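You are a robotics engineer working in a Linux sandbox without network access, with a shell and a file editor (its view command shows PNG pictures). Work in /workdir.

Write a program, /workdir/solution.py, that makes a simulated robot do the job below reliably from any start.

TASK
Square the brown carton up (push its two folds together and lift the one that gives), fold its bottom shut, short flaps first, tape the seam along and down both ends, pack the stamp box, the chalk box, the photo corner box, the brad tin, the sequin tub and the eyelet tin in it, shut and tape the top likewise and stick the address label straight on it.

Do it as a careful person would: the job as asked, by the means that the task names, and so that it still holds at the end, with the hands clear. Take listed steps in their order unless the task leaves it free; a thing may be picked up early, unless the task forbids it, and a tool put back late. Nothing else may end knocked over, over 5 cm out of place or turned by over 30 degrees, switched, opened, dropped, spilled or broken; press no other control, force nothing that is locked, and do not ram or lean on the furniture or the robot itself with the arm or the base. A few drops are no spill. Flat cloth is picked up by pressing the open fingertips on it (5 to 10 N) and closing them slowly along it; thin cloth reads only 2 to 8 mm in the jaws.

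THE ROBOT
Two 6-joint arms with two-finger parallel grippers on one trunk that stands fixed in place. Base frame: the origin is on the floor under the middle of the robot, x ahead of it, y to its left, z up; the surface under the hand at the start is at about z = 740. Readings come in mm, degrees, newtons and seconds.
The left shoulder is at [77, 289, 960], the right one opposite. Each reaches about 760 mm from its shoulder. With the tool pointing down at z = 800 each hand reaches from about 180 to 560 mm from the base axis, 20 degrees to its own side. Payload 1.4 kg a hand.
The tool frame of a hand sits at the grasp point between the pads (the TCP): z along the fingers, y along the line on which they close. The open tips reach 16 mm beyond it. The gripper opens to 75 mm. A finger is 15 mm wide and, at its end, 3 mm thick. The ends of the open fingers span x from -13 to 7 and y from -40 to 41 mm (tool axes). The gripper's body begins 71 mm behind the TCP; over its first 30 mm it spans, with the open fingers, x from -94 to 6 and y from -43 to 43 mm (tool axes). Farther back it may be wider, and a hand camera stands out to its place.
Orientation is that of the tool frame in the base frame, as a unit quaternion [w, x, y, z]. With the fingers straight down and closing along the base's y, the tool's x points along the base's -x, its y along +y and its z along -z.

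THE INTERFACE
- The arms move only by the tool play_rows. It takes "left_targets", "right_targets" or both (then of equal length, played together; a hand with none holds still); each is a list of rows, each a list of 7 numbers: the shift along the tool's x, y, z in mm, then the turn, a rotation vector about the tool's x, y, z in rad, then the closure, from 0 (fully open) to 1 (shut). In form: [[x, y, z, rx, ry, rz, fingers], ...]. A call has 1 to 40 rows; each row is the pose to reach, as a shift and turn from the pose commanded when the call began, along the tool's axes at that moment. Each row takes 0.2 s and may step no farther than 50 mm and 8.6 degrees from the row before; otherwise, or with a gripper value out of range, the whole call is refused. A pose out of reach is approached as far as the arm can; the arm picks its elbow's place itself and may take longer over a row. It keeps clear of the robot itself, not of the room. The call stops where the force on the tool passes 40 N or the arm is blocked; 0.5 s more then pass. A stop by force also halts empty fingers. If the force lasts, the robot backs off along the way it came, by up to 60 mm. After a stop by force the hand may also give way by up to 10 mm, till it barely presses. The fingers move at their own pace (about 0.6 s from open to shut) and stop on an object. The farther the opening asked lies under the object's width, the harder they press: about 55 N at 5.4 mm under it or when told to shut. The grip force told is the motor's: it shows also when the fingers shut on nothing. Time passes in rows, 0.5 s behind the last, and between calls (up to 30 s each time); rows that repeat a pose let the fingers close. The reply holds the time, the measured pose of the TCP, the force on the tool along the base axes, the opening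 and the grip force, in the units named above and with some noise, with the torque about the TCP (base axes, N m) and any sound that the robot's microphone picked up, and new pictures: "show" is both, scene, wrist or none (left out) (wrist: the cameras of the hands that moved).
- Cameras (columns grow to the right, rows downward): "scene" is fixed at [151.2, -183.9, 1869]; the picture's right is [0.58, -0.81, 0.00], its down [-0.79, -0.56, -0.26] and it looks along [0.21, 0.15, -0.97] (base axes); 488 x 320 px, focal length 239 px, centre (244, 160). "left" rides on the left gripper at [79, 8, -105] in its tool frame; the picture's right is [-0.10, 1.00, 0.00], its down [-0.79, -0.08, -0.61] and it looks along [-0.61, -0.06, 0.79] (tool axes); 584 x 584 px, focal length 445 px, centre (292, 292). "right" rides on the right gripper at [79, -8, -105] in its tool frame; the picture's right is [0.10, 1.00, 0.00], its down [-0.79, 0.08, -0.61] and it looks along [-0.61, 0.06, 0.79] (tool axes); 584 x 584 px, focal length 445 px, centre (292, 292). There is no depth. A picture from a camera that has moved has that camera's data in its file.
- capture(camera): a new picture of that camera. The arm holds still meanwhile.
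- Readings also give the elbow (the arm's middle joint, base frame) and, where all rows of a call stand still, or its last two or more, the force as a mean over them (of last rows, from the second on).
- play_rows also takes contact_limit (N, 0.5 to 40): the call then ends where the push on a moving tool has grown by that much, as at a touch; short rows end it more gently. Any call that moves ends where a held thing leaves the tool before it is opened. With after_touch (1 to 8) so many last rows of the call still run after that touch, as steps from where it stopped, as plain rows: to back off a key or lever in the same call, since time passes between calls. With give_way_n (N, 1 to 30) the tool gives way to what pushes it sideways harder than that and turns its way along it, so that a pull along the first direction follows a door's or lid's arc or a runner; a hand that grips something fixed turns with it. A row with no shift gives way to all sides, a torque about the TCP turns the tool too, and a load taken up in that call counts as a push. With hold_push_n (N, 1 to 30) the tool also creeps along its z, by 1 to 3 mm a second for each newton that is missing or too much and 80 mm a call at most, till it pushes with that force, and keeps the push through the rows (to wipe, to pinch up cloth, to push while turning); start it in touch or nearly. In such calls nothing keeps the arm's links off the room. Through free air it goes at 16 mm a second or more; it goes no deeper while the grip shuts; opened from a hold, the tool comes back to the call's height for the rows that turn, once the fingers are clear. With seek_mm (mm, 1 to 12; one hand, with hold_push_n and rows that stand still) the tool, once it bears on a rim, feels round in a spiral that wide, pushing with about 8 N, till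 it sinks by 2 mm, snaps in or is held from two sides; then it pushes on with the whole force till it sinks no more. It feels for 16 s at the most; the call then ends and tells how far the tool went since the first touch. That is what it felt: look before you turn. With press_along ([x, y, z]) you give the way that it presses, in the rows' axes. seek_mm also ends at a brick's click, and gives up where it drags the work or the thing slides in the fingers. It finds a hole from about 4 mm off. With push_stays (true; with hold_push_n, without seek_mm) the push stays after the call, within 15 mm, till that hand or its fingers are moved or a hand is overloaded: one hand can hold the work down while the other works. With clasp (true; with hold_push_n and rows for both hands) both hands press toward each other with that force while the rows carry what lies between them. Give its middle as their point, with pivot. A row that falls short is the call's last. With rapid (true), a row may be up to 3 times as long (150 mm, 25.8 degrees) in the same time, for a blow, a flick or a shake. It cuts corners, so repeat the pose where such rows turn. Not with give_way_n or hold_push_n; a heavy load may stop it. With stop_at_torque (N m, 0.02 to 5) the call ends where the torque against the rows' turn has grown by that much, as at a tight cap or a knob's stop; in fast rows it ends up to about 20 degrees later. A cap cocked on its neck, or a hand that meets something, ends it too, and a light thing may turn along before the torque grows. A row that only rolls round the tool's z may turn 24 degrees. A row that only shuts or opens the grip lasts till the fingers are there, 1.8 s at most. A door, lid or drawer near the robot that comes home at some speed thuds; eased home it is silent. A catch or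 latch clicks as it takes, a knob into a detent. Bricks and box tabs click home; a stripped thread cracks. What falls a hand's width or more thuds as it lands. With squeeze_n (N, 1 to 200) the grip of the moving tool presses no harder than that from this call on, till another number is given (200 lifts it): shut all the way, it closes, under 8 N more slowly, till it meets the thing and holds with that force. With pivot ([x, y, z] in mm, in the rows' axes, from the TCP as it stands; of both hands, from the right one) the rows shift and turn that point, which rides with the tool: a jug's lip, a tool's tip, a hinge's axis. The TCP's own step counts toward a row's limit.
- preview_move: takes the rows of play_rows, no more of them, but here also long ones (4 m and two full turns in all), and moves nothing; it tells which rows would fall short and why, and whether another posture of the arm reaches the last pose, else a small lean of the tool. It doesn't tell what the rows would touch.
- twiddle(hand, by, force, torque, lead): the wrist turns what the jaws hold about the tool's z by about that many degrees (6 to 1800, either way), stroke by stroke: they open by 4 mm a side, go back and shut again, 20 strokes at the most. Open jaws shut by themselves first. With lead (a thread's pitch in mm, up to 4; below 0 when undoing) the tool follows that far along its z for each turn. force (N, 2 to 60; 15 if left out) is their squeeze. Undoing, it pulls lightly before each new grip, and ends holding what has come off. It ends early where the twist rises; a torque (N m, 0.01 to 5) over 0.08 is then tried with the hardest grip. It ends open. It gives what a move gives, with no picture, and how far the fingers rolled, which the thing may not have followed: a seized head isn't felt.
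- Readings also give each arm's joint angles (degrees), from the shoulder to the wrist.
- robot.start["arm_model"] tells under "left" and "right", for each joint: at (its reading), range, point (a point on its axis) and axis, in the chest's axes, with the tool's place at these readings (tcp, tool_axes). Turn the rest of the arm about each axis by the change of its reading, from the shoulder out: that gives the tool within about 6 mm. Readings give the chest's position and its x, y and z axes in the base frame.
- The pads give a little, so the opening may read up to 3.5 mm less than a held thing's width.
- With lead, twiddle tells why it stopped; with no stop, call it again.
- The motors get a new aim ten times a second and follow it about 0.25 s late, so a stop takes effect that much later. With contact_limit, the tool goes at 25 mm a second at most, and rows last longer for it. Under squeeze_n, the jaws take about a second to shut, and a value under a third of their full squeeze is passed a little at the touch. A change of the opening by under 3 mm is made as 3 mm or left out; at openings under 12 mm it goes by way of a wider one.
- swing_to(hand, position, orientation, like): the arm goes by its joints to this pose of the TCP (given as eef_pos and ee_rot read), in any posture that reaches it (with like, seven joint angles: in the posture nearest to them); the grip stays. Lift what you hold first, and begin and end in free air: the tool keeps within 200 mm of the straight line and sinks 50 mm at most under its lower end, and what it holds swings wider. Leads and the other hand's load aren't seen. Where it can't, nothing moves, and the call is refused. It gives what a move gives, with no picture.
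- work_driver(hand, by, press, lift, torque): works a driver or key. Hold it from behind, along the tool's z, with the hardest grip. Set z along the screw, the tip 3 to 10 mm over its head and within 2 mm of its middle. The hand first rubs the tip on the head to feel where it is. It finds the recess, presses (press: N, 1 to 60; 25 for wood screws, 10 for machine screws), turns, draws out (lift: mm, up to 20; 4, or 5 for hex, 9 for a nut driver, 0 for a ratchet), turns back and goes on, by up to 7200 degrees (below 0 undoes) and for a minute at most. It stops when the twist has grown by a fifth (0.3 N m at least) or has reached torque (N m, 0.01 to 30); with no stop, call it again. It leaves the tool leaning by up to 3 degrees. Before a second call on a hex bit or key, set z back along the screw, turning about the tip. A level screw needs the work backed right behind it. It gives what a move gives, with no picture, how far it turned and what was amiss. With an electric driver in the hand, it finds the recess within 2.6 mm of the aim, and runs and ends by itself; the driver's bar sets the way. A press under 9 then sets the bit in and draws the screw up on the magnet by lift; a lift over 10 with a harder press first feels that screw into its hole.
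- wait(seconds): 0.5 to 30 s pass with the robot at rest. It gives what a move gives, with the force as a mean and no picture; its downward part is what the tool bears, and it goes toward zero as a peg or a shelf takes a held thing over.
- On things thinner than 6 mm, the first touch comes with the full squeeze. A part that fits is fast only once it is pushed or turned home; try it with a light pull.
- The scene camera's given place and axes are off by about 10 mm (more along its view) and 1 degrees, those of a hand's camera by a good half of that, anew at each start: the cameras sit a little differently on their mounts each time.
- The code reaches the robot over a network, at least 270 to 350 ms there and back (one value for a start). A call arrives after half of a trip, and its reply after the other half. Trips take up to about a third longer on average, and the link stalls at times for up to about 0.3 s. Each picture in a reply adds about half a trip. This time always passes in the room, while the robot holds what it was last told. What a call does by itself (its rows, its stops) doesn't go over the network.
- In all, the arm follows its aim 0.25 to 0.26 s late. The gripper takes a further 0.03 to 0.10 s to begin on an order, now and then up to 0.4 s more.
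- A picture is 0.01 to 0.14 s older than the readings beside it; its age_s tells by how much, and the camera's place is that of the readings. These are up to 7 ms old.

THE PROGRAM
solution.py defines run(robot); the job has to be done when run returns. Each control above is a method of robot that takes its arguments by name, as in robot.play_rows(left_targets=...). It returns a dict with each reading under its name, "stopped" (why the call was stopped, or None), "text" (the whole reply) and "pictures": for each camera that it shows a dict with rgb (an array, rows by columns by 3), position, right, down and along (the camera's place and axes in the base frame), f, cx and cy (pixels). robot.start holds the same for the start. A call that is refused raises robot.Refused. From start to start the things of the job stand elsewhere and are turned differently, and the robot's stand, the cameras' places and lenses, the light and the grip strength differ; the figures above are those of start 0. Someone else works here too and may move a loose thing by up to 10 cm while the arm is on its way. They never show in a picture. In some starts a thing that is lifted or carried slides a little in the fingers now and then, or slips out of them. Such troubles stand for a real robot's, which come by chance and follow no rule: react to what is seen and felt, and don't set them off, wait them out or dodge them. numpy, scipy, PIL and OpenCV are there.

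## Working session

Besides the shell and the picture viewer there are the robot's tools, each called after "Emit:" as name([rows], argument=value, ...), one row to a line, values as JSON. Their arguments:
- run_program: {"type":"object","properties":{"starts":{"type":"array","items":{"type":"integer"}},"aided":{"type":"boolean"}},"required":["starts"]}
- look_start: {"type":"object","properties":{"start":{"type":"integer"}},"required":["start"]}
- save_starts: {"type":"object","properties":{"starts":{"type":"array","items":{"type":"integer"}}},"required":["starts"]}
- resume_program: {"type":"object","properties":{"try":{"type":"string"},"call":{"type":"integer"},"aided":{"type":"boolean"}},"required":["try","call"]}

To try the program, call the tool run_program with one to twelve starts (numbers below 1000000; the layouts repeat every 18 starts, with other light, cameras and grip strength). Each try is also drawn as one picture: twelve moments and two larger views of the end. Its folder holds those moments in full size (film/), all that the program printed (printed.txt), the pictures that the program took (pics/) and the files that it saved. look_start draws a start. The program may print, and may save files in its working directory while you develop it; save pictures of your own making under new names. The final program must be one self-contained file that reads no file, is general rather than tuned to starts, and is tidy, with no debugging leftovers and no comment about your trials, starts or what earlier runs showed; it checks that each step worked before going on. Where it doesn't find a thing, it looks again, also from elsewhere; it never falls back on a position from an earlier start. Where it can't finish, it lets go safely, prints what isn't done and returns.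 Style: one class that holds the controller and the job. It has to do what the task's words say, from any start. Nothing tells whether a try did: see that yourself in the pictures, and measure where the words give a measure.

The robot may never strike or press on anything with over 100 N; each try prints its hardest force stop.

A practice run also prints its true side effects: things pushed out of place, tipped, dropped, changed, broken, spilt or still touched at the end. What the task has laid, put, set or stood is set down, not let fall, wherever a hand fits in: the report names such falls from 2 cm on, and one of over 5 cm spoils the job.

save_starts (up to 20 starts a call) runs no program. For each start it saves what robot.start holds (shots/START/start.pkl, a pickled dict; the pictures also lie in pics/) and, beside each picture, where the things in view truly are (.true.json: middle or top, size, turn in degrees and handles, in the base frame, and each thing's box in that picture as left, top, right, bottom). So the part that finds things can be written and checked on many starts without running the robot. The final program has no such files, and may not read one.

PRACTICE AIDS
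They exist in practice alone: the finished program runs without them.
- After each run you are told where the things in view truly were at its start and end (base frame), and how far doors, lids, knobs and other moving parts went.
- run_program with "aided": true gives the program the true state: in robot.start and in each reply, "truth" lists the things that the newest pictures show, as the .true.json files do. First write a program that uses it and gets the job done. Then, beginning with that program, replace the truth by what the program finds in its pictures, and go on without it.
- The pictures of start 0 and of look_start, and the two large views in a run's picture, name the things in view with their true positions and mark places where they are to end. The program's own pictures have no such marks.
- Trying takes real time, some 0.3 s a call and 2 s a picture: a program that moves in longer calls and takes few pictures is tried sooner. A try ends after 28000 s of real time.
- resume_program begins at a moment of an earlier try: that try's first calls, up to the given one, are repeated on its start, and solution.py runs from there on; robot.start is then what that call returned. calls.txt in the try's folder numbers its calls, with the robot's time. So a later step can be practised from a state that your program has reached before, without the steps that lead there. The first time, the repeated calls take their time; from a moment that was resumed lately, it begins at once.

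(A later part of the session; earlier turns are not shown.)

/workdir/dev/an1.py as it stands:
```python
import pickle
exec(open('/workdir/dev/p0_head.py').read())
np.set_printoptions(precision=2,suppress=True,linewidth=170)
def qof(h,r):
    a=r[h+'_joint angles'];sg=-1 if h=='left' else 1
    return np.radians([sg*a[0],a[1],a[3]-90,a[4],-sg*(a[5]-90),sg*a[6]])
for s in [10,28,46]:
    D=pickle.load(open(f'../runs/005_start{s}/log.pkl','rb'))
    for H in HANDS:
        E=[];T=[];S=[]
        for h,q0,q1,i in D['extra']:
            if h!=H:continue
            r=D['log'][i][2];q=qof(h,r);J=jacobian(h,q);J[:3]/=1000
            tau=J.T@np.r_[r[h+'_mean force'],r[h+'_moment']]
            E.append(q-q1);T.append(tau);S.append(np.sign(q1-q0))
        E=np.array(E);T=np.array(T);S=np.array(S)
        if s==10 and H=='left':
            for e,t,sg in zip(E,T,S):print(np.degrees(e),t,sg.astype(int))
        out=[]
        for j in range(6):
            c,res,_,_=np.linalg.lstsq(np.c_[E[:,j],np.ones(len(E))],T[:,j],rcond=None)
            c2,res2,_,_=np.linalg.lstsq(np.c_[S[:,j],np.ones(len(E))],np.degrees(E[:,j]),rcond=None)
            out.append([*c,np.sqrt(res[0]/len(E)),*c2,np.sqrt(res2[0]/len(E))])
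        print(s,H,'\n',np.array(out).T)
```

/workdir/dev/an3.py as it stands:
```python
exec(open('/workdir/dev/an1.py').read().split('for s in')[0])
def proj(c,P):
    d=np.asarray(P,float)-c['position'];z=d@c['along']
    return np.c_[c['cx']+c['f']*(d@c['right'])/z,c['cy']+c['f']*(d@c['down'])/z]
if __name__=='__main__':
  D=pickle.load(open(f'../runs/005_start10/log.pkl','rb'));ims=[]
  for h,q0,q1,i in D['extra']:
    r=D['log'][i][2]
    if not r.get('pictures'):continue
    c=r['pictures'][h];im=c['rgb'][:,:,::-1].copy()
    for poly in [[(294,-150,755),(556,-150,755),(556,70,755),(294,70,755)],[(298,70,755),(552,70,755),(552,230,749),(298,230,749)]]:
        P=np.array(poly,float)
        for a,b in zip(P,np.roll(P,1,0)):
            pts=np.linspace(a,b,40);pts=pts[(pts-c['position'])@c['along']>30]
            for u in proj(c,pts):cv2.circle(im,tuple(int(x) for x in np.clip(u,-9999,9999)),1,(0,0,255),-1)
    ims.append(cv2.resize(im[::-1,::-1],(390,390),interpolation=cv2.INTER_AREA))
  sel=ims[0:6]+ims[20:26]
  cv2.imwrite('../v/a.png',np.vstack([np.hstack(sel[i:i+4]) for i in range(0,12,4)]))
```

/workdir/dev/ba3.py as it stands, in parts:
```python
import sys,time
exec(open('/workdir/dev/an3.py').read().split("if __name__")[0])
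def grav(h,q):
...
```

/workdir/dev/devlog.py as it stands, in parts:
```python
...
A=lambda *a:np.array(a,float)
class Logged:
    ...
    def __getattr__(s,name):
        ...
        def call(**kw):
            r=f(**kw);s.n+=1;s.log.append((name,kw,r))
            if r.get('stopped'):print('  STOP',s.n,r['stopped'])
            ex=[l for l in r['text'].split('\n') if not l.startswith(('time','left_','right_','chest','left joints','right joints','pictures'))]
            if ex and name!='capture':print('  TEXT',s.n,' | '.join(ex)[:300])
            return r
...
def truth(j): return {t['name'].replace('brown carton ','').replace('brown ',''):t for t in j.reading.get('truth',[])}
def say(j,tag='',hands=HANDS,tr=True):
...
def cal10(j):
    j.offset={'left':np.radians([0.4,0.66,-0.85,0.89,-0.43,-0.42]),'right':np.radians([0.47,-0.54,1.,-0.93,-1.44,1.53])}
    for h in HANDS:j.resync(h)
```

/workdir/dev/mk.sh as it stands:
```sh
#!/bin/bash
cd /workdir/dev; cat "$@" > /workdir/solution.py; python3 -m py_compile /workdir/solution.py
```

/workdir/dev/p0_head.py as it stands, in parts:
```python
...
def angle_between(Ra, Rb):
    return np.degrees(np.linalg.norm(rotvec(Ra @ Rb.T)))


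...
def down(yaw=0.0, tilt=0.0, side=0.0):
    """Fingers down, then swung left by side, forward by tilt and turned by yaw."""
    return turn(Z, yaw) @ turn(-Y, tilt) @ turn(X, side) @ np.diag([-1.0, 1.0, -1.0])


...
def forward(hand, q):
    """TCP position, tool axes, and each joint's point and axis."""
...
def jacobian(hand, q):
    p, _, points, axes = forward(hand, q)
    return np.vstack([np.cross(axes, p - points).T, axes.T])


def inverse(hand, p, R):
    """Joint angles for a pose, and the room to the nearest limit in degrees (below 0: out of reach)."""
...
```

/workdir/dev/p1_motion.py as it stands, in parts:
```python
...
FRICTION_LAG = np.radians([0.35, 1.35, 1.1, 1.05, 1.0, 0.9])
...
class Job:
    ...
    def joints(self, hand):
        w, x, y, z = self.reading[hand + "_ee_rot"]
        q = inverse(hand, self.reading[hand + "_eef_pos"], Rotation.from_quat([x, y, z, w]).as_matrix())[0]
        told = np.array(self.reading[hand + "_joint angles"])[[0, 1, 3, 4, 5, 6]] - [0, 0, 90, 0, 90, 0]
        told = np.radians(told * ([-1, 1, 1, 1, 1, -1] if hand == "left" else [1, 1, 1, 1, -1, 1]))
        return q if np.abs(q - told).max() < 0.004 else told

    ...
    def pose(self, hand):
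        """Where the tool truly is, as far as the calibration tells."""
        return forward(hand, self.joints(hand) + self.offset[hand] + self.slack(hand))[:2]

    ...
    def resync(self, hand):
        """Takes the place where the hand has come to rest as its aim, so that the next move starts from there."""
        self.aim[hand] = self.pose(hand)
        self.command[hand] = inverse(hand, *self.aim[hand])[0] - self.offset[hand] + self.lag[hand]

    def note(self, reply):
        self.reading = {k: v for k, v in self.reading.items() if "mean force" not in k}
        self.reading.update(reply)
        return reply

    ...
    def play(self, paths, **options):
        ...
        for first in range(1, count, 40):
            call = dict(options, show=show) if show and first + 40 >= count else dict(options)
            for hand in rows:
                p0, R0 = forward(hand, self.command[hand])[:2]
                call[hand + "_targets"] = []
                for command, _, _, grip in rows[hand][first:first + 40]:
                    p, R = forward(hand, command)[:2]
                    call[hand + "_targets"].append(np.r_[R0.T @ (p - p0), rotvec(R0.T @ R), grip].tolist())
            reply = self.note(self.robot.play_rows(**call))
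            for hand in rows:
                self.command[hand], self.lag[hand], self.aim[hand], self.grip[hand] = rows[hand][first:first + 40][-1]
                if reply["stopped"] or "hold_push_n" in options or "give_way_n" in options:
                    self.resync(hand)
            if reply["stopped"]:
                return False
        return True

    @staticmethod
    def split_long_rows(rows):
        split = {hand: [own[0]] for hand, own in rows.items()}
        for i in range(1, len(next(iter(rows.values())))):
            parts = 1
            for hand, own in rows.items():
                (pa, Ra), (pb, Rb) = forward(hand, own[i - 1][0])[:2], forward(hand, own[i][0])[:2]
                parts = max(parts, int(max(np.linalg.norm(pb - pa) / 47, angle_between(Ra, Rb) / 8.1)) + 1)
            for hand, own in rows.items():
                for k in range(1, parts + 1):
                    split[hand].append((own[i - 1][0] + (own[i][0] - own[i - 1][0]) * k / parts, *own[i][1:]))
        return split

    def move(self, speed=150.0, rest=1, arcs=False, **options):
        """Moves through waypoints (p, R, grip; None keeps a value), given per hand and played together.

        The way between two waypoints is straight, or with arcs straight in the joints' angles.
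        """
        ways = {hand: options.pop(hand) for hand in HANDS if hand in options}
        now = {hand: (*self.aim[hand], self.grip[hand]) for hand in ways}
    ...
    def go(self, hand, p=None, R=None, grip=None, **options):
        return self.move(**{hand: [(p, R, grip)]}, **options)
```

```bash
cd /workdir/dev; cat > an4.py <<'E'
exec(open('/workdir/dev/an3.py').read().split("if __name__")[0])
D=pickle.load(open('../runs/007_start10/log.pkl','rb'))['log'];ims=[]
oL=np.radians([0.4,0.66,-0.85,0.89,-0.43,-0.42]);oR=np.radians([0.47,-0.54,1.,-0.93,-1.44,1.53])
for n,kw,r in D:
    if n!='capture':continue
    c=dict(r['pictures']['right']);rr={**last,**r} if 'left_joint angles' not in r else r
    p,R,_,_=forward('right',qof('right',rr));p2,R2,_,_=forward('right',qof('right',rr)+oR)
    dR=R2@Rotation.from_rotvec(np.radians([.5,.66,.2])).as_matrix()@R.T
    c['position']=p2+R2@(R.T@(c['position']-p)+[-2,-.9,-1.6])
    for k in('right','down','along'):c[k]=dR@c[k]
    pl,Rl,_,_=forward('left',qof('left',rr)+oL)
    # orthographic-like resampling on the plane through the tool's axis that faces the camera
    v=Rl.T@(c['position']-pl);ax=0 if abs(v[1])>abs(v[0]) else 1
    a,z=np.meshgrid(np.arange(-130,130,.5),np.arange(-260,40,.5));P=np.zeros(a.shape+(3,));P[...,ax]=a;P[...,2]=z
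    if ax==1:P[...,0]=0
    u=proj(c,P.reshape(-1,3)@Rl.T+pl).reshape(a.shape+(2,)).astype(np.float32)
    im=cv2.remap(c['rgb'][:,:,::-1],u[...,0],u[...,1],cv2.INTER_CUBIC);im=(255*(im/255)**0.55).astype(np.uint8)
    for t in range(-120,130,20):cv2.line(im,(260+2*t,0),(260+2*t,8),(0,0,255));cv2.putText(im,str(t),(250+2*t,20),0,.3,(0,0,255))
    for t in range(-240,40,20):cv2.line(im,(0,520+2*t),(520,520+2*t),(0,0,255) if t==0 else (255,200,0),1) if t%80==0 else None;cv2.putText(im,str(t),(0,523+2*t),0,.35,(0,0,255))
    cv2.putText(im,'xy'[ax]+str(v.round()),(200,590),0,.5,(0,0,255));ims.append(im)
ims.append(ims[0]*0)
cv2.imwrite('../v/a.png',np.vstack([np.hstack(ims[:3]),np.hstack(ims[3:6])]))
E
python3 an4.py
```

```text
Traceback (most recent call last):
  File "/workdir/dev/an4.py", line 6, in <module>
    c=dict(r['pictures']['right']);rr={**last,**r} if 'left_joint angles' not in r else r
                                         ^^^^
NameError: name 'last' is not defined. Did you mean: 'list'?
```

View /workdir/v/a.png

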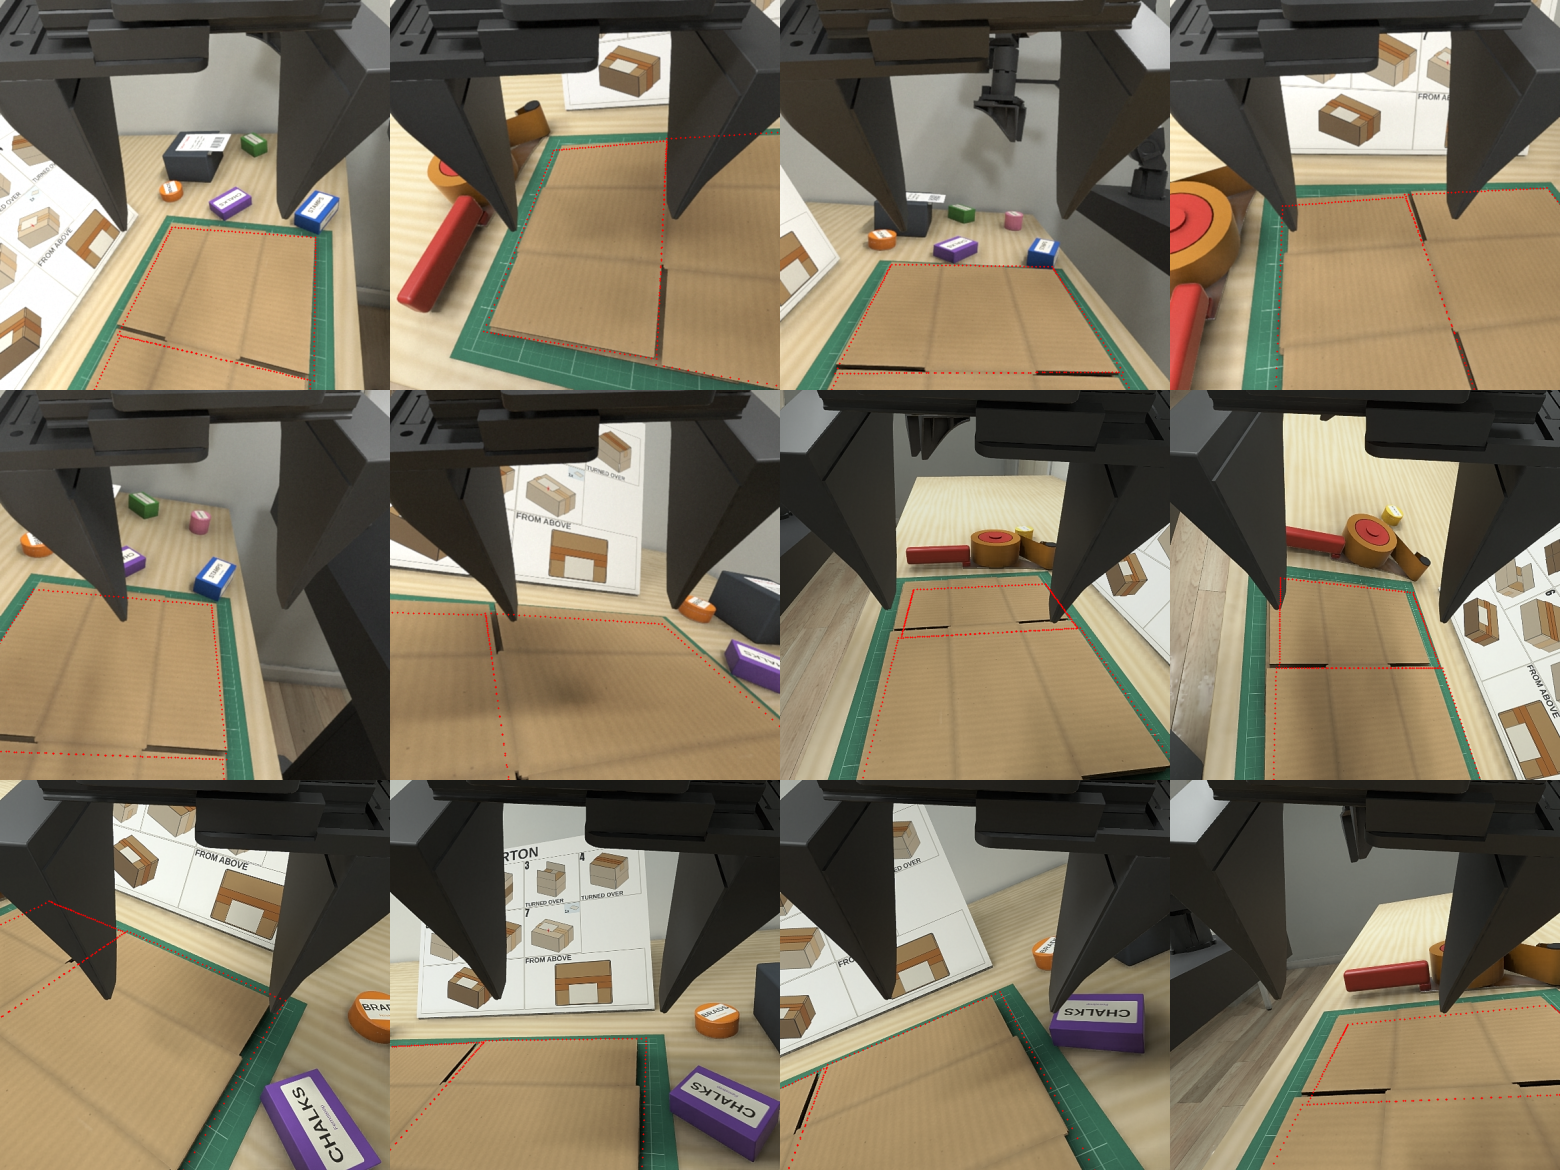

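```bash
cd /workdir/dev; sed -i "s/    if n!='capture':continue/    if n!='capture':last=r;continue/" an4.py; python3 an4.py
```

```text
(no output)
```

View /workdir/v/a.png

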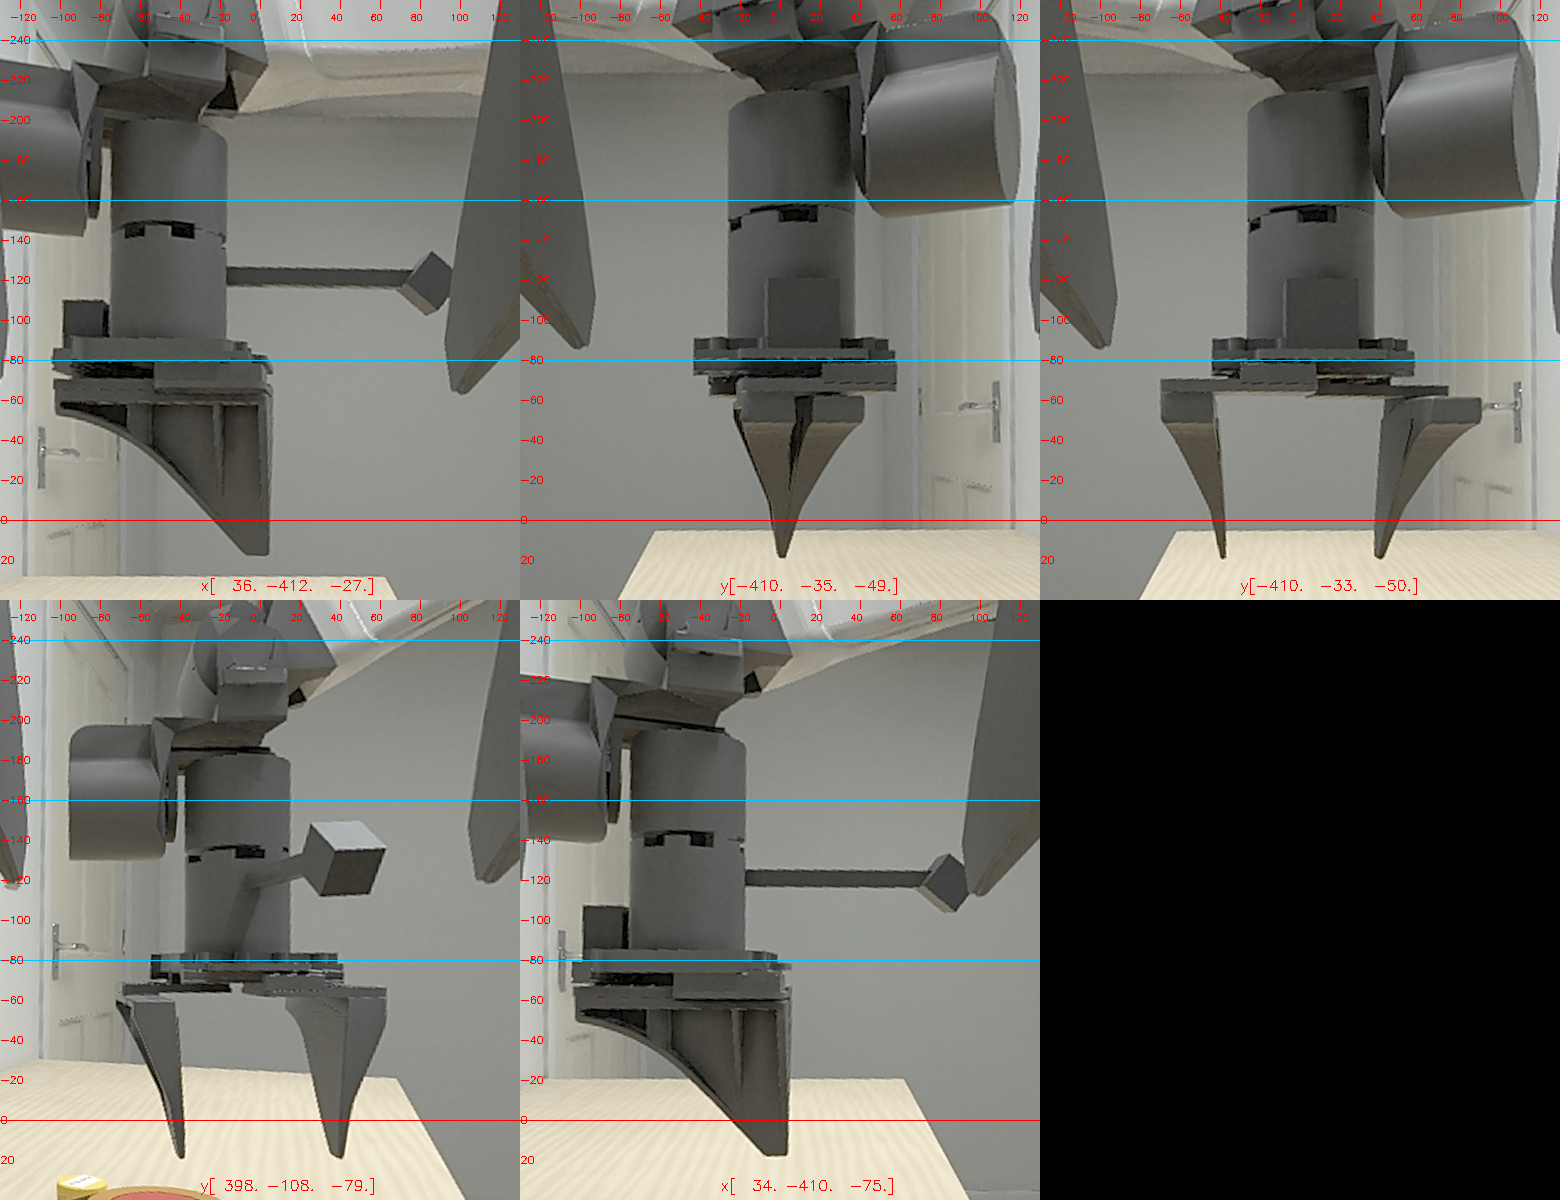

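```bash
cd /workdir/dev && python3 - <<'E'
s=open('p1_motion.py').read()
old=s[s.index("            reply = self.note(self.robot.play_rows(**call))"):s.index("    @staticmethod")]
new='''            reply = self.note(self.robot.play_rows(**call))
            for hand in rows:
                played = rows[hand][first - 1:first + 40]
                self.command[hand], self.lag[hand], self.aim[hand], self.grip[hand] = played[-1]
                if reply["stopped"]:
                    self.recover_command(hand, played)
                elif "hold_push_n" in options or "give_way_n" in options:
                    self.resync(hand)
            if reply["stopped"]:
                return False
        return True

    def recover_command(self, hand, played):
        """After a stop the command lies on the rows' line, as far along as the tool got."""
        here = forward(hand, self.joints(hand))[:2]
        best = np.inf
        for a, b in zip(played, played[1:]):
            for part in np.linspace(0, 1, 25):
                command = a[0] + part * (b[0] - a[0])
                p, R = forward(hand, command)[:2]
                miss = np.hypot(np.linalg.norm(p - here[0]), angle_between(R, here[1]))
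                if miss < best:
                    best, self.command[hand], self.grip[hand] = miss, command, b[3]
        self.aim[hand] = self.pose(hand)
        lag = self.command[hand] - inverse(hand, *self.aim[hand])[0] + self.offset[hand]
        self.lag[hand] = np.clip(lag, -FRICTION_LAG, FRICTION_LAG)

'''
s=s.replace(old,new)
open('p1_motion.py','w').write(s)
s=open('devlog.py').read()
s=s.replace("""            if r.get('stopped'):print('  STOP',s.n,r['stopped'])
""","").replace("[:300]","[:200]")
open('devlog.py','w').write(s)
E
cat > e4.py <<'E'
def experiment(j):
    cal10(j)
    x=425;yl=230;yh=10
    RL=down(0,0,-15);RR=down(0,0,25)
    j.move(left=[(A(x,yl+14,850),RL,1)],right=[(A(x,-175,850),RR,1)],arcs=True)
    j.move(left=[(A(x,yl+14,758),RL,1)],right=[(A(x,-170,758),RR,1)],speed=80,show='scene');say(j)
    j.move(left=[(A(x,yl+3,756),RL,1)],right=[(A(x,-148,758),RR,1)],speed=30,show='scene');say(j)
    def arc(a,pen=0):
        a=np.radians(a);return A(x,yh-160*np.cos(a)-4*np.sin(a)-5+pen,745+160*np.sin(a)-4*np.cos(a)+8)
    for grp in [[(6,12),(10,10)],[(20,5),(30,0)],[(40,0),(50,0),(60,0)],[(70,0),(80,0),(90,0)]]:
        j.move(right=[(arc(*a),) for a in grp],speed=50,show='scene');say(j)
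    j.go('right',arc(90)+[0,-70,0],speed=50,show='scene');say(j)
    j.note(j.robot.wait(seconds=5));say(j)
E
./mk.sh p0_head.py p1_motion.py devlog.py e4.py
```

```text
(no output)
```

Emit:
run_program(starts=[10], aided=true)

```text
start 10: the program ran to its end; ended at 26 s after 9 calls; force stops 0; side effects: swap carton right is still touched; swap carton left is still touched; picture: runs/008_start10/film.png
truly, at the start (base frame, mm): brown carton middle [425.0, 120.0, 743.0], turned -90.0 degrees; stamp box middle [292.0, -210.0, 756.0], turned -115.0 degrees; brown carton inside top [380.0, 120.0, 825.0], turned -90.0 degrees; chalk box middle [455.0, -221.0, 752.0], turned 52.0 degrees; photo corner box middle [447.0, -447.0, 757.0], turned -46.0 degrees; brad tin middle [598.0, -246.0, 752.0], turned -57.0 degrees; sequin tub middle [318.0, -399.0, 759.0], turned -71.0 degrees; eyelet tin middle [584.0, 459.0, 755.0], turned -74.0 degrees; address label middle [545.0, -358.0, 815.0], turned -90.0 degrees; brown carton left bottom flap middle [338.0, 150.0, 750.0], turned to 0.0 degrees (shut 90.0, open 0.0); brown carton front bottom flap middle [334.0, 120.0, 743.0], turned to 0.0 degrees (shut 90.0, open 0.0); brown carton left wall middle [425.0, 150.0, 750.0], turned to 2.0 degrees (shut 90.0, open 0.0); brown carton back bottom flap middle [334.0, -40.0, 753.0], turned to 0.0 degrees (shut 90.0, open 0.0); brown carton back wall middle [425.0, -40.0, 753.0], turned to 178.0 degrees (shut 90.0, open 0.0); brown carton left top flap middle [512.0, 150.0, 750.0], turned to 0.0 degrees (shut 90.0, open 0.0); brown carton front top flap middle [516.0, 120.0, 743.0], turned to 0.0 degrees (shut 90.0, open 0.0)
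truly, at the end (base frame, mm): brown carton middle [425.0, 128.0, 786.0], turned -90.0 degrees; stamp box middle [292.0, -210.0, 756.0], turned -115.0 degrees; brown carton inside top [380.0, 159.0, 861.0], turned -90.0 degrees; chalk box middle [455.0, -221.0, 752.0], turned 52.0 degrees; photo corner box middle [447.0, -447.0, 757.0], turned -46.0 degrees; brad tin middle [598.0, -246.0, 752.0], turned -57.0 degrees; eyelet tin middle [584.0, 459.0, 755.0], turned -74.0 degrees; brown carton left wall middle [425.0, 158.0, 780.0], turned to 2.0 degrees (shut 90.0, open 0.0); brown carton right wall middle [426.0, -46.0, 861.0], turned to 2.0 degrees (shut 90.0, open 0.0); red tape gun middle [448.0, 323.0, 769.0], turned 0.0 degrees; brown carton left bottom flap middle [337.0, 158.0, 780.0], turned to 0.0 degrees (shut 90.0, open 0.0); brown carton back wall middle [426.0, -16.0, 856.0], turned to 178.0 degrees (shut 90.0, open 0.0); brown carton left top flap middle [512.0, 159.0, 780.0], turned to 0.0 degrees (shut 90.0, open 0.0); brown carton right bottom flap middle [339.0, -47.0, 861.0], turned to -0.0 degrees (shut 90.0, open 0.0); brown carton front bottom flap middle [334.0, 128.0, 786.0], turned to 0.0 degrees (shut 90.0, open 0.0); brown carton front top flap middle [516.0, 128.0, 785.0], turned to 0.0 degrees (shut 90.0, open 0.0)
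truly, parts that move: brown carton left bottom flap turns from 90 (shut) to 0 (open) degrees: 0 at the start, 0 to 0 on the way, 0 at the end; brown carton front bottom flap turns from 90 (shut) to 0 (open) degrees: 0 at the start, 0 to 0 on the way, 0 at the end; brown carton left wall turns from 90 (shut) to 0 (open) degrees: 2 at the start, 2 to 2 on the way, 2 at the end; brown carton back bottom flap turns from 90 (shut) to 0 (open) degrees: 0 at the start, 0 to 0 on the way, 0 at the end; brown carton back wall turns from 90 (shut) to 0 (open) degrees: 178 at the start, 178 to 178 on the way, 178 at the end; brown carton left top flap turns from 90 (shut) to 0 (open) degrees: 0 at the start, 0 to 0 on the way, 0 at the end; brown carton front top flap turns from 90 (shut) to 0 (open) degrees: 0 at the start, 0 to 0 on the way, 0 at the end; brown carton back top flap turns from 90 (shut) to 0 (open) degrees: 0 at the start, 0 to 0 on the way, 0 at the end
[2 ] t=4 | l p[423. 245. 758.] e[-2.3  0.8 -0. ] er0.4 F[ 0. -1.  4.] w0 | r p[ 422. -171.  757.] e[-3.1 -1.4 -0.8] er1.0 F[-0. -1.  3.] w0
      bB:0 bW:178 fB:0 fT:0 lB:0 lT:0 lW:2 carton[425.0, 120.0, 743.0] y-90.0 t0
[3 ] t=7 | l p[422. 236. 756.] e[-3.   2.5 -0.2] er0.4 F[-0.  4.  6.] w0 | r p[ 422. -156.  757.] e[-2.7 -7.5 -0.7] er1.1 F[-9. -5.  3.] w0
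      bB:0 bW:178 fB:0 fT:0 lB:0 lT:0 lW:2 carton[426.0, 120.0, 743.0] y-89.0 t0
[4 ] t=8 | l p[422. 236. 756.] e[-3.   2.5 -0.2] er0.4 F[-1.  2.  6.] w0 | r p[ 422. -154.  769.] e[ -2.6 -10.9  -7.6] er2.1 F[-0. -5. -5.] w0
      bB:0 bW:178 fB:0 fT:0 lB:0 lT:0 lW:2 carton[425.0, 120.0, 747.0] y-89.0 t2
[5 ] t=11 | l p[422. 236. 756.] e[-3.   2.5 -0.3] er0.4 F[-0.  3.  6.] w0 | r p[ 423. -149.  821.] e[ -2.4 -13.6  -8.1] er2.4 F[-1. -4. -4.] w0
      bB:0 bW:178 fB:0 fT:0 lB:0 lT:0 lW:2 carton[425.0, 121.0, 762.0] y-89.0 t10
[6 ] t=14 | l p[422. 236. 756.] e[-2.9  2.7 -0.3] er0.4 F[-0.  4.  6.] w0 | r p[ 425. -130.  879.] e[ -0.  -52.  -10.8] er10.5 F[ -3. -13.  -0.] w0
      bB:0 bT:0 bW:178 fB:0 fT:0 lB:0 lT:0 lW:2 carton[426.0, 125.0, 778.0] y-89.0 t18
[7 ] t=17 | l p[422. 236. 756.] e[-2.7  3.2 -0.4] er0.5 F[-1.  4.  7.] w0 | r p[ 425. -113.  908.] e[   0.5 -113.5   -4.7] er22.0 F[ -9. -27.   5.] w0
      bB:0 bW:178 fB:0 fT:0 lB:0 lT:0 lW:2 carton[427.0, 128.0, 787.0] y-89.0 t23
[8 ] t=20 | l p[422. 236. 756.] e[-2.7  3.2 -0.3] er0.6 F[-1.  4.  6.] w0 | r p[ 418. -120.  904.] e[ -6.8 -50.7  -9.2] er11.0 F[10. -6.  6.] w0
      bB:0 bW:178 fB:0 fT:0 lB:0 lT:0 lW:2 carton[424.0, 128.0, 786.0] y-90.0 t23
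[9 ] t=26 | l p[422. 236. 756.] e[-2.7  3.2 -0.3] er0.6 F[-1.  4.  6.] w0 | r p[ 420. -120.  904.] e[ -5.1 -50.5  -9.1] er10.7 F[10. -7.  5.] w0
      bB:0 bW:178 fB:0 fT:0 lB:0 lT:0 lW:2 carton[425.0, 128.0, 786.0] y-90.0 t23
```

```bash
cd /workdir/dev && cat >> devlog.py <<'E'
def walls(j):
    T=truth(j);o=[]
    for n in('left wall','right wall','back wall'):
        if n in T:o.append(f"{n[0]}{T[n]['now']} z{T[n]['centre'][2]}")
    return ' '.join(o)
E
cat > e4.py <<'E'
def experiment(j):
    cal10(j)
    x=425;yl=230;yh=10
    def tip(p,R): return p-R@[0,0,16]
    RL=down(0,0,-32);RR=down(0,0,0)
    j.move(left=[(tip(A(x,yl+10,830),RL),RL,1)],right=[(tip(A(x,-165,830),RR),RR,1)],arcs=True)
    j.move(left=[(tip(A(x,yl+6,742),RL),RL,1)],right=[(tip(A(x,-160,743),RR),RR,1)],speed=80,show='scene');say(j)
    for d in [15,30,45,60,75]:
        # lead the wrist by the bend that the load causes
        RL2=down(0,0,-32-d*0.2);RR2=down(0,0,d*0.2)
        j.move(left=[(tip(A(x,yl+2-d,738),RL2),RL2,1)],right=[(tip(A(x,-153+d,744),RR2),RR2,1)],speed=40,show='scene');say(j,str(d))
    for z in [755,770,785,800]:
        j.move(right=[(tip(A(x,-153+d,z),RR2),RR2,1)],speed=40,show='scene');say(j,str(z))
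E
./mk.sh p0_head.py p1_motion.py devlog.py e4.py
```

```text
(no output)
```

Emit:
run_program(starts=[10], aided=true)

```text
start 10: the program ran to its end; ended at 20 s after 11 calls; force stops 0; side effects: swap carton left is still touched; picture: runs/009_start10/film.png
truly, at the start (base frame, mm): brown carton middle [425.0, 120.0, 743.0], turned -90.0 degrees; stamp box middle [292.0, -210.0, 756.0], turned -115.0 degrees; brown carton inside top [380.0, 120.0, 825.0], turned -90.0 degrees; chalk box middle [455.0, -221.0, 752.0], turned 52.0 degrees; photo corner box middle [447.0, -447.0, 757.0], turned -46.0 degrees; brad tin middle [598.0, -246.0, 752.0], turned -57.0 degrees; sequin tub middle [318.0, -399.0, 759.0], turned -71.0 degrees; eyelet tin middle [584.0, 459.0, 755.0], turned -74.0 degrees; address label middle [545.0, -358.0, 815.0], turned -90.0 degrees; brown carton left bottom flap middle [338.0, 150.0, 750.0], turned to 0.0 degrees (shut 90.0, open 0.0); brown carton front bottom flap middle [334.0, 120.0, 743.0], turned to 0.0 degrees (shut 90.0, open 0.0); brown carton left wall middle [425.0, 150.0, 750.0], turned to 2.0 degrees (shut 90.0, open 0.0); brown carton back bottom flap middle [334.0, -40.0, 753.0], turned to 0.0 degrees (shut 90.0, open 0.0); brown carton back wall middle [425.0, -40.0, 753.0], turned to 178.0 degrees (shut 90.0, open 0.0); brown carton left top flap middle [512.0, 150.0, 750.0], turned to 0.0 degrees (shut 90.0, open 0.0); brown carton front top flap middle [516.0, 120.0, 743.0], turned to 0.0 degrees (shut 90.0, open 0.0)
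truly, at the end (base frame, mm): brown carton middle [429.0, 179.0, 743.0], turned -91.0 degrees; stamp box middle [292.0, -210.0, 756.0], turned -115.0 degrees; brown carton inside top [384.0, 180.0, 825.0], turned -91.0 degrees; chalk box middle [455.0, -221.0, 752.0], turned 52.0 degrees; photo corner box middle [447.0, -447.0, 757.0], turned -46.0 degrees; brad tin middle [598.0, -246.0, 752.0], turned -57.0 degrees; eyelet tin middle [584.0, 459.0, 755.0], turned -74.0 degrees; address label middle [545.0, -358.0, 815.0], turned -90.0 degrees; brown carton left wall middle [430.0, 209.0, 750.0], turned to 2.0 degrees (shut 90.0, open 0.0); brown carton front bottom flap middle [338.0, 181.0, 743.0], turned to 0.0 degrees (shut 90.0, open 0.0); brown carton front top flap middle [520.0, 177.0, 743.0], turned to 0.0 degrees (shut 90.0, open 0.0); brown carton right wall middle [425.0, -11.0, 746.0], turned to 2.0 degrees (shut 90.0, open 0.0); brown carton left bottom flap middle [342.0, 211.0, 750.0], turned to 0.3 degrees (shut 90.0, open 0.0); brown carton left top flap middle [517.0, 207.0, 750.0], turned to 0.0 degrees (shut 90.0, open 0.0); brown carton back wall middle [425.0, 19.0, 753.0], turned to 178.0 degrees (shut 90.0, open 0.0); brown carton right top flap middle [512.0, -13.0, 746.0], turned to -0.0 degrees (shut 90.0, open 0.0)
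truly, parts that move: brown carton left bottom flap turns from 90 (shut) to 0 (open) degrees: 0 at the start, 0 to 0.3 on the way, 0.3 at the end; brown carton front bottom flap turns from 90 (shut) to 0 (open) degrees: 0 at the start, 0 to 0 on the way, 0 at the end; brown carton left wall turns from 90 (shut) to 0 (open) degrees: 2 at the start, 2 to 2 on the way, 2 at the end; brown carton back bottom flap turns from 90 (shut) to 0 (open) degrees: 0 at the start, 0 to 0 on the way, 0 at the end; brown carton back wall turns from 90 (shut) to 0 (open) degrees: 178 at the start, 178 to 178 on the way, 178 at the end; brown carton left top flap turns from 90 (shut) to 0 (open) degrees: 0 at the start, 0 to 0 on the way, 0 at the end; brown carton front top flap turns from 90 (shut) to 0 (open) degrees: 0 at the start, 0 to 0 on the way, 0 at the end; brown carton back top flap turns from 90 (shut) to 0 (open) degrees: 0 at the start, 0 to 0 on the way, 0 at the end
[2 ] t=4 | l p[425. 239. 766.] e[-0.4 -5.5 10.5] er1.9 F[-1.  0.  6.] w0 | r p[ 423. -163.  759.] e[-1.7 -2.5 -0.3] er0.8 F[ 1. -0.  3.] w0
      bB:0 bW:178 fB:0 fT:0 lB:0 lT:0 lW:2 carton[425.0, 120.0, 743.0] y-90.0 t0
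[3 15] t=6 | l p[428. 229. 761.] e[3.1 2.5 9.5] er0.8 F[1. 4. 8.] w0 | r p[ 425. -150.  759.] e[ -0.2 -10.9  -0.9] er1.9 F[-8. -6.  2.] w0
      bB:0 bW:178 fB:0 fT:0 lB:0 lT:0 lW:2 carton[425.0, 122.0, 743.0] y-90.0 t0
[4 30] t=8 | l p[432. 217. 762.] e[ 6.8  5.2 11.2] er1.6 F[-1.  4. 11.] w0 | r p[ 425. -127.  760.] e[-0.5 -2.   0. ] er0.9 F[-7. -3.  2.] w0
      bB:0 bW:178 fB:0 fT:0 lB:0 lT:0 lW:2 carton[426.0, 146.0, 743.0] y-90.0 t0
[5 45] t=10 | l p[436. 205. 765.] e[11.   7.4 14.4] er2.4 F[ 1.  6. 12.] w0 | r p[ 426. -118.  761.] e[ 1.  -7.4  1.2] er1.8 F[-5. -4.  3.] w0
      bB:0 bW:178 fB:0 fT:0 lB:0 lT:0 lW:2 carton[428.0, 154.0, 743.0] y-90.0 t0
[6 60] t=11 | l p[438. 197. 769.] e[13.2 13.5 19.2] er2.9 F[-1.  8. 15.] w0 | r p[ 426. -117.  761.] e[  0.7 -20.8   1.4] er4.5 F[-6. -7.  4.] w0
      bB:0 bW:178 fB:0 fT:0 lB:0 lT:0 lW:2 carton[428.0, 154.0, 743.0] y-90.0 t0
[7 75] t=13 | l p[429. 162. 762.] e[ 3.9 -6.5 13.4] er2.8 F[1. 1. 7.] w0 | r p[423. -95. 760.] e[ -2.2 -12.8   1. ] er2.9 F[-6. -6.  4.] w0
      bB:0 bT:0 bW:178 fB:0 fT:0 lB:0 lT:0 lW:2 carton[430.0, 178.0, 743.0] y-91.0 t0
[8 755] t=15 | l p[429. 162. 762.] e[ 3.6 -6.9 13.6] er3.1 F[0. 2. 8.] w0 | r p[423. -94. 762.] e[ -2.  -12.3  -8.3] er3.0 F[-1. -4. -6.] w0
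      bB:0 bT:0 bW:178 fB:0 fT:0 lB:0 lT:0 lW:2 carton[430.0, 178.0, 743.0] y-91.0 t0
[9 770] t=16 | l p[428. 161. 762.] e[ 3.3 -7.4 13.5] er3.3 F[0. 2. 6.] w0 | r p[423. -83. 782.] e[-2.2 -0.8 -3.6] er0.7 F[-0. -0. -4.] w0
      bB:0 bT:0 bW:178 fB:0 fT:0 lB:0 lT:0 lW:2 carton[429.0, 179.0, 743.0] y-91.0 t0
[10 785] t=18 | l p[428. 161. 762.] e[ 3.1 -7.5 13.4] er3.3 F[2. 2. 8.] w0 | r p[423. -82. 795.] e[-1.5 -0.1 -5. ] er0.5 F[ 0. -1. -4.] w0
      bB:0 bT:0 bW:178 fB:0 fT:0 lB:0 lT:0 lW:2 carton[429.0, 179.0, 743.0] y-91.0 t0
[11 800] t=20 | l p[428. 161. 762.] e[ 2.8 -7.3 13.2] er3.3 F[1. 1. 6.] w0 | r p[423. -83. 811.] e[-1.7 -0.6 -4.7] er0.5 F[ 0. -0. -4.] w0
      bB:0 bT:0 bW:178 fB:0 fT:0 lB:0 lT:0 lW:2 carton[429.0, 179.0, 743.0] y-91.0 t0
```

```bash
cd /workdir/dev; cat > an5.py <<'E'
exec(open('/workdir/dev/an3.py').read().split("if __name__")[0])
for run,h,calls in [('007_start10','left',[17,18,19,20]),('008_start10','right',[3,4,5,6,7]),('009_start10','left',[3,4,5,6])]:
    D=pickle.load(open(f'../runs/{run}/log.pkl','rb'))['log'];r=D[0][2];qq=r[h+'_ee_rot'];p=np.array(r[h+'_eef_pos']);R=Rotation.from_quat([*qq[1:],qq[0]]).as_matrix()
    for i,(n,kw,r) in enumerate(D):
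        if h+'_targets' in kw:
            w=kw[h+'_targets'][-1];p=p+R@w[:3];R=R@Rotation.from_rotvec(w[3:6]).as_matrix()
            if r['stopped']:p[2]=r[h+'_eef_pos'][2]
        if i in calls:
            q=qof(h,r);J=jacobian(h,q);J[:3]/=1000;F=np.array(r[h+'_mean force']);e=inverse(h,p,R)[0]-q
            tau=-J[:3].T@F
            print(i,F,np.array(r[h+'_moment']),'e',np.degrees(e),'K',(tau/e).round())
E
python3 an5.py
```

```text
17 [ 0.79 -0.23  3.83] [ 0.05  0.1  -0.01] e [ 0.44  1.14  1.49 -0.12 -0.13  0.76] K [  5.  75.  37. -28. -13.   1.]
18 [0.66 0.05 6.1 ] [-0.01  0.17 -0.01] e [ 0.33  1.49  1.68 -0.56 -0.13  0.76] K [-9. 86. 43.  6.  2. -0.]
19 [-0.98  0.83  9.13] [0.03 0.07 0.02] e [ 0.33  2.15  1.85 -1.39 -0.13  0.75] K [-43.  78.  33.  24.  36.  -3.]
20 [-1.72  0.36 11.55] [-0.02  0.06  0.01] e [ 0.32  2.72  2.   -2.11 -0.13  0.75] K [-6. 77. 35. 23. -8. -2.]Traceback (most recent call last):
  File "/workdir/dev/an5.py", line 9, in <module>
    q=qof(h,r);J=jacobian(h,q);J[:3]/=1000;F=np.array(r[h+'_mean force']);e=inverse(h,p,R)[0]-q
                                                      ~^^^^^^^^^^^^^^^^^
KeyError: 'right_mean force'
```

```bash
cd /workdir/dev; sed -i "s/_mean force'\]);e/_wrist_force']);e/" an5.py; sed -i "s/print(i,F,/print(i,F,'tau',tau,/" an5.py; python3 an5.py
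```

```text
17 [1.  0.6 3.6] tau [-0.27  1.43  0.95  0.09 -0.11 -0.03] [ 0.05  0.1  -0.01] e [ 0.44  1.14  1.49 -0.12 -0.13  0.76] K [-36.  71.  37. -42.  48.  -2.]
18 [0.3 0.8 7.8] tau [-0.31  2.74  1.36 -0.23 -0.11 -0.04] [-0.01  0.17 -0.01] e [ 0.33  1.49  1.68 -0.56 -0.13  0.76] K [-53. 105.  46.  24.  49.  -3.]
19 [-0.5  1.3  8.6] tau [-0.44  2.84  1.15 -0.47 -0.17 -0.06] [0.03 0.07 0.02] e [ 0.33  2.15  1.85 -1.39 -0.13  0.75] K [-77.  76.  36.  19.  75.  -5.]
20 [-1.5  0.7 12.1] tau [-0.17  3.86  1.36 -0.81 -0.04 -0.03] [-0.02  0.06  0.01] e [ 0.32  2.72  2.   -2.11 -0.13  0.75] K [-30.  81.  39.  22.  18.  -3.]
3 [-9.3 -4.6  3.2] tau [ 0.32 -0.84 -3.24 -2.32  0.12  0.12] [0.12 0.01 0.08] e [ 1.13  1.33 -0.86 -2.22  0.63  1.6 ] K [ 16. -36. 215.  60.  11.   4.]
4 [-0.5 -4.8 -4.7] tau [ 1.67 -1.97 -1.33 -0.17  1.03  0.28] [ 0.1  -0.16  0.07] e [ 0.98 -2.22 -1.13  0.3   1.79  1.48] K [ 98.  51.  68. -32.  33.  11.]
5 [-0.6 -4.5 -4.5] tau [ 1.54 -1.85 -1.39 -0.21  0.97  0.26] [ 0.08 -0.13  0.09] e [ 1.39 -1.89 -1.71  0.59  1.68  1.92] K [ 63.  56.  47. -20.  33.   8.]
6 [ -2.6 -13.1  -0.5] tau [ 4.34 -0.69 -1.92 -1.45  1.85  0.56] [ 0.   -0.13  0.14] e [ 3.53 -0.48 -1.41 -3.88  8.24  3.87] K [71. 82. 78. 21. 13.  8.]
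7 [ -9.3 -26.8   4.7] tau [ 8.03  0.86 -3.7  -4.72  3.32  1.17] [-0.06 -0.1   0.22] e [  6.56   3.55  -2.11 -12.23  17.49   6.97] K [ 70.  14. 101.  22.  11.  10.]
3 [0.8 3.7 8.2] tau [-1.42  3.01  1.56 -0.18  0.26  0.07] [ 0.21 -0.04 -0.09] e [-0.78  2.64  1.35 -2.08 -0.66 -1.3 ] K [104.  65.  66.   5. -22.  -3.]
4 [-0.6  4.  10.7] tau [-1.43  3.63  1.43 -0.55  0.52  0.14] [ 0.52 -0.37  0.17] e [-0.91  3.1   1.5  -1.84 -1.59 -0.85] K [ 90.  67.  54.  17. -19. -10.]
5 [ 0.6  5.5 12.5] tau [-2.12  4.55  2.19 -0.31  0.62  0.17] [ 0.74 -0.42  0.22] e [-1.28  3.62  1.66 -1.67 -1.61 -0.66] K [ 95.  72.  76.  11. -22. -15.]
6 [-1.2  7.6 14.8] tau [-2.74  5.05  1.92 -0.71  0.76  0.2 ] [ 0.83 -0.54  0.36] e [-2.29  4.1   1.93 -2.6  -1.62 -0.45] K [ 69.  71.  57.  16. -27. -26.]
```

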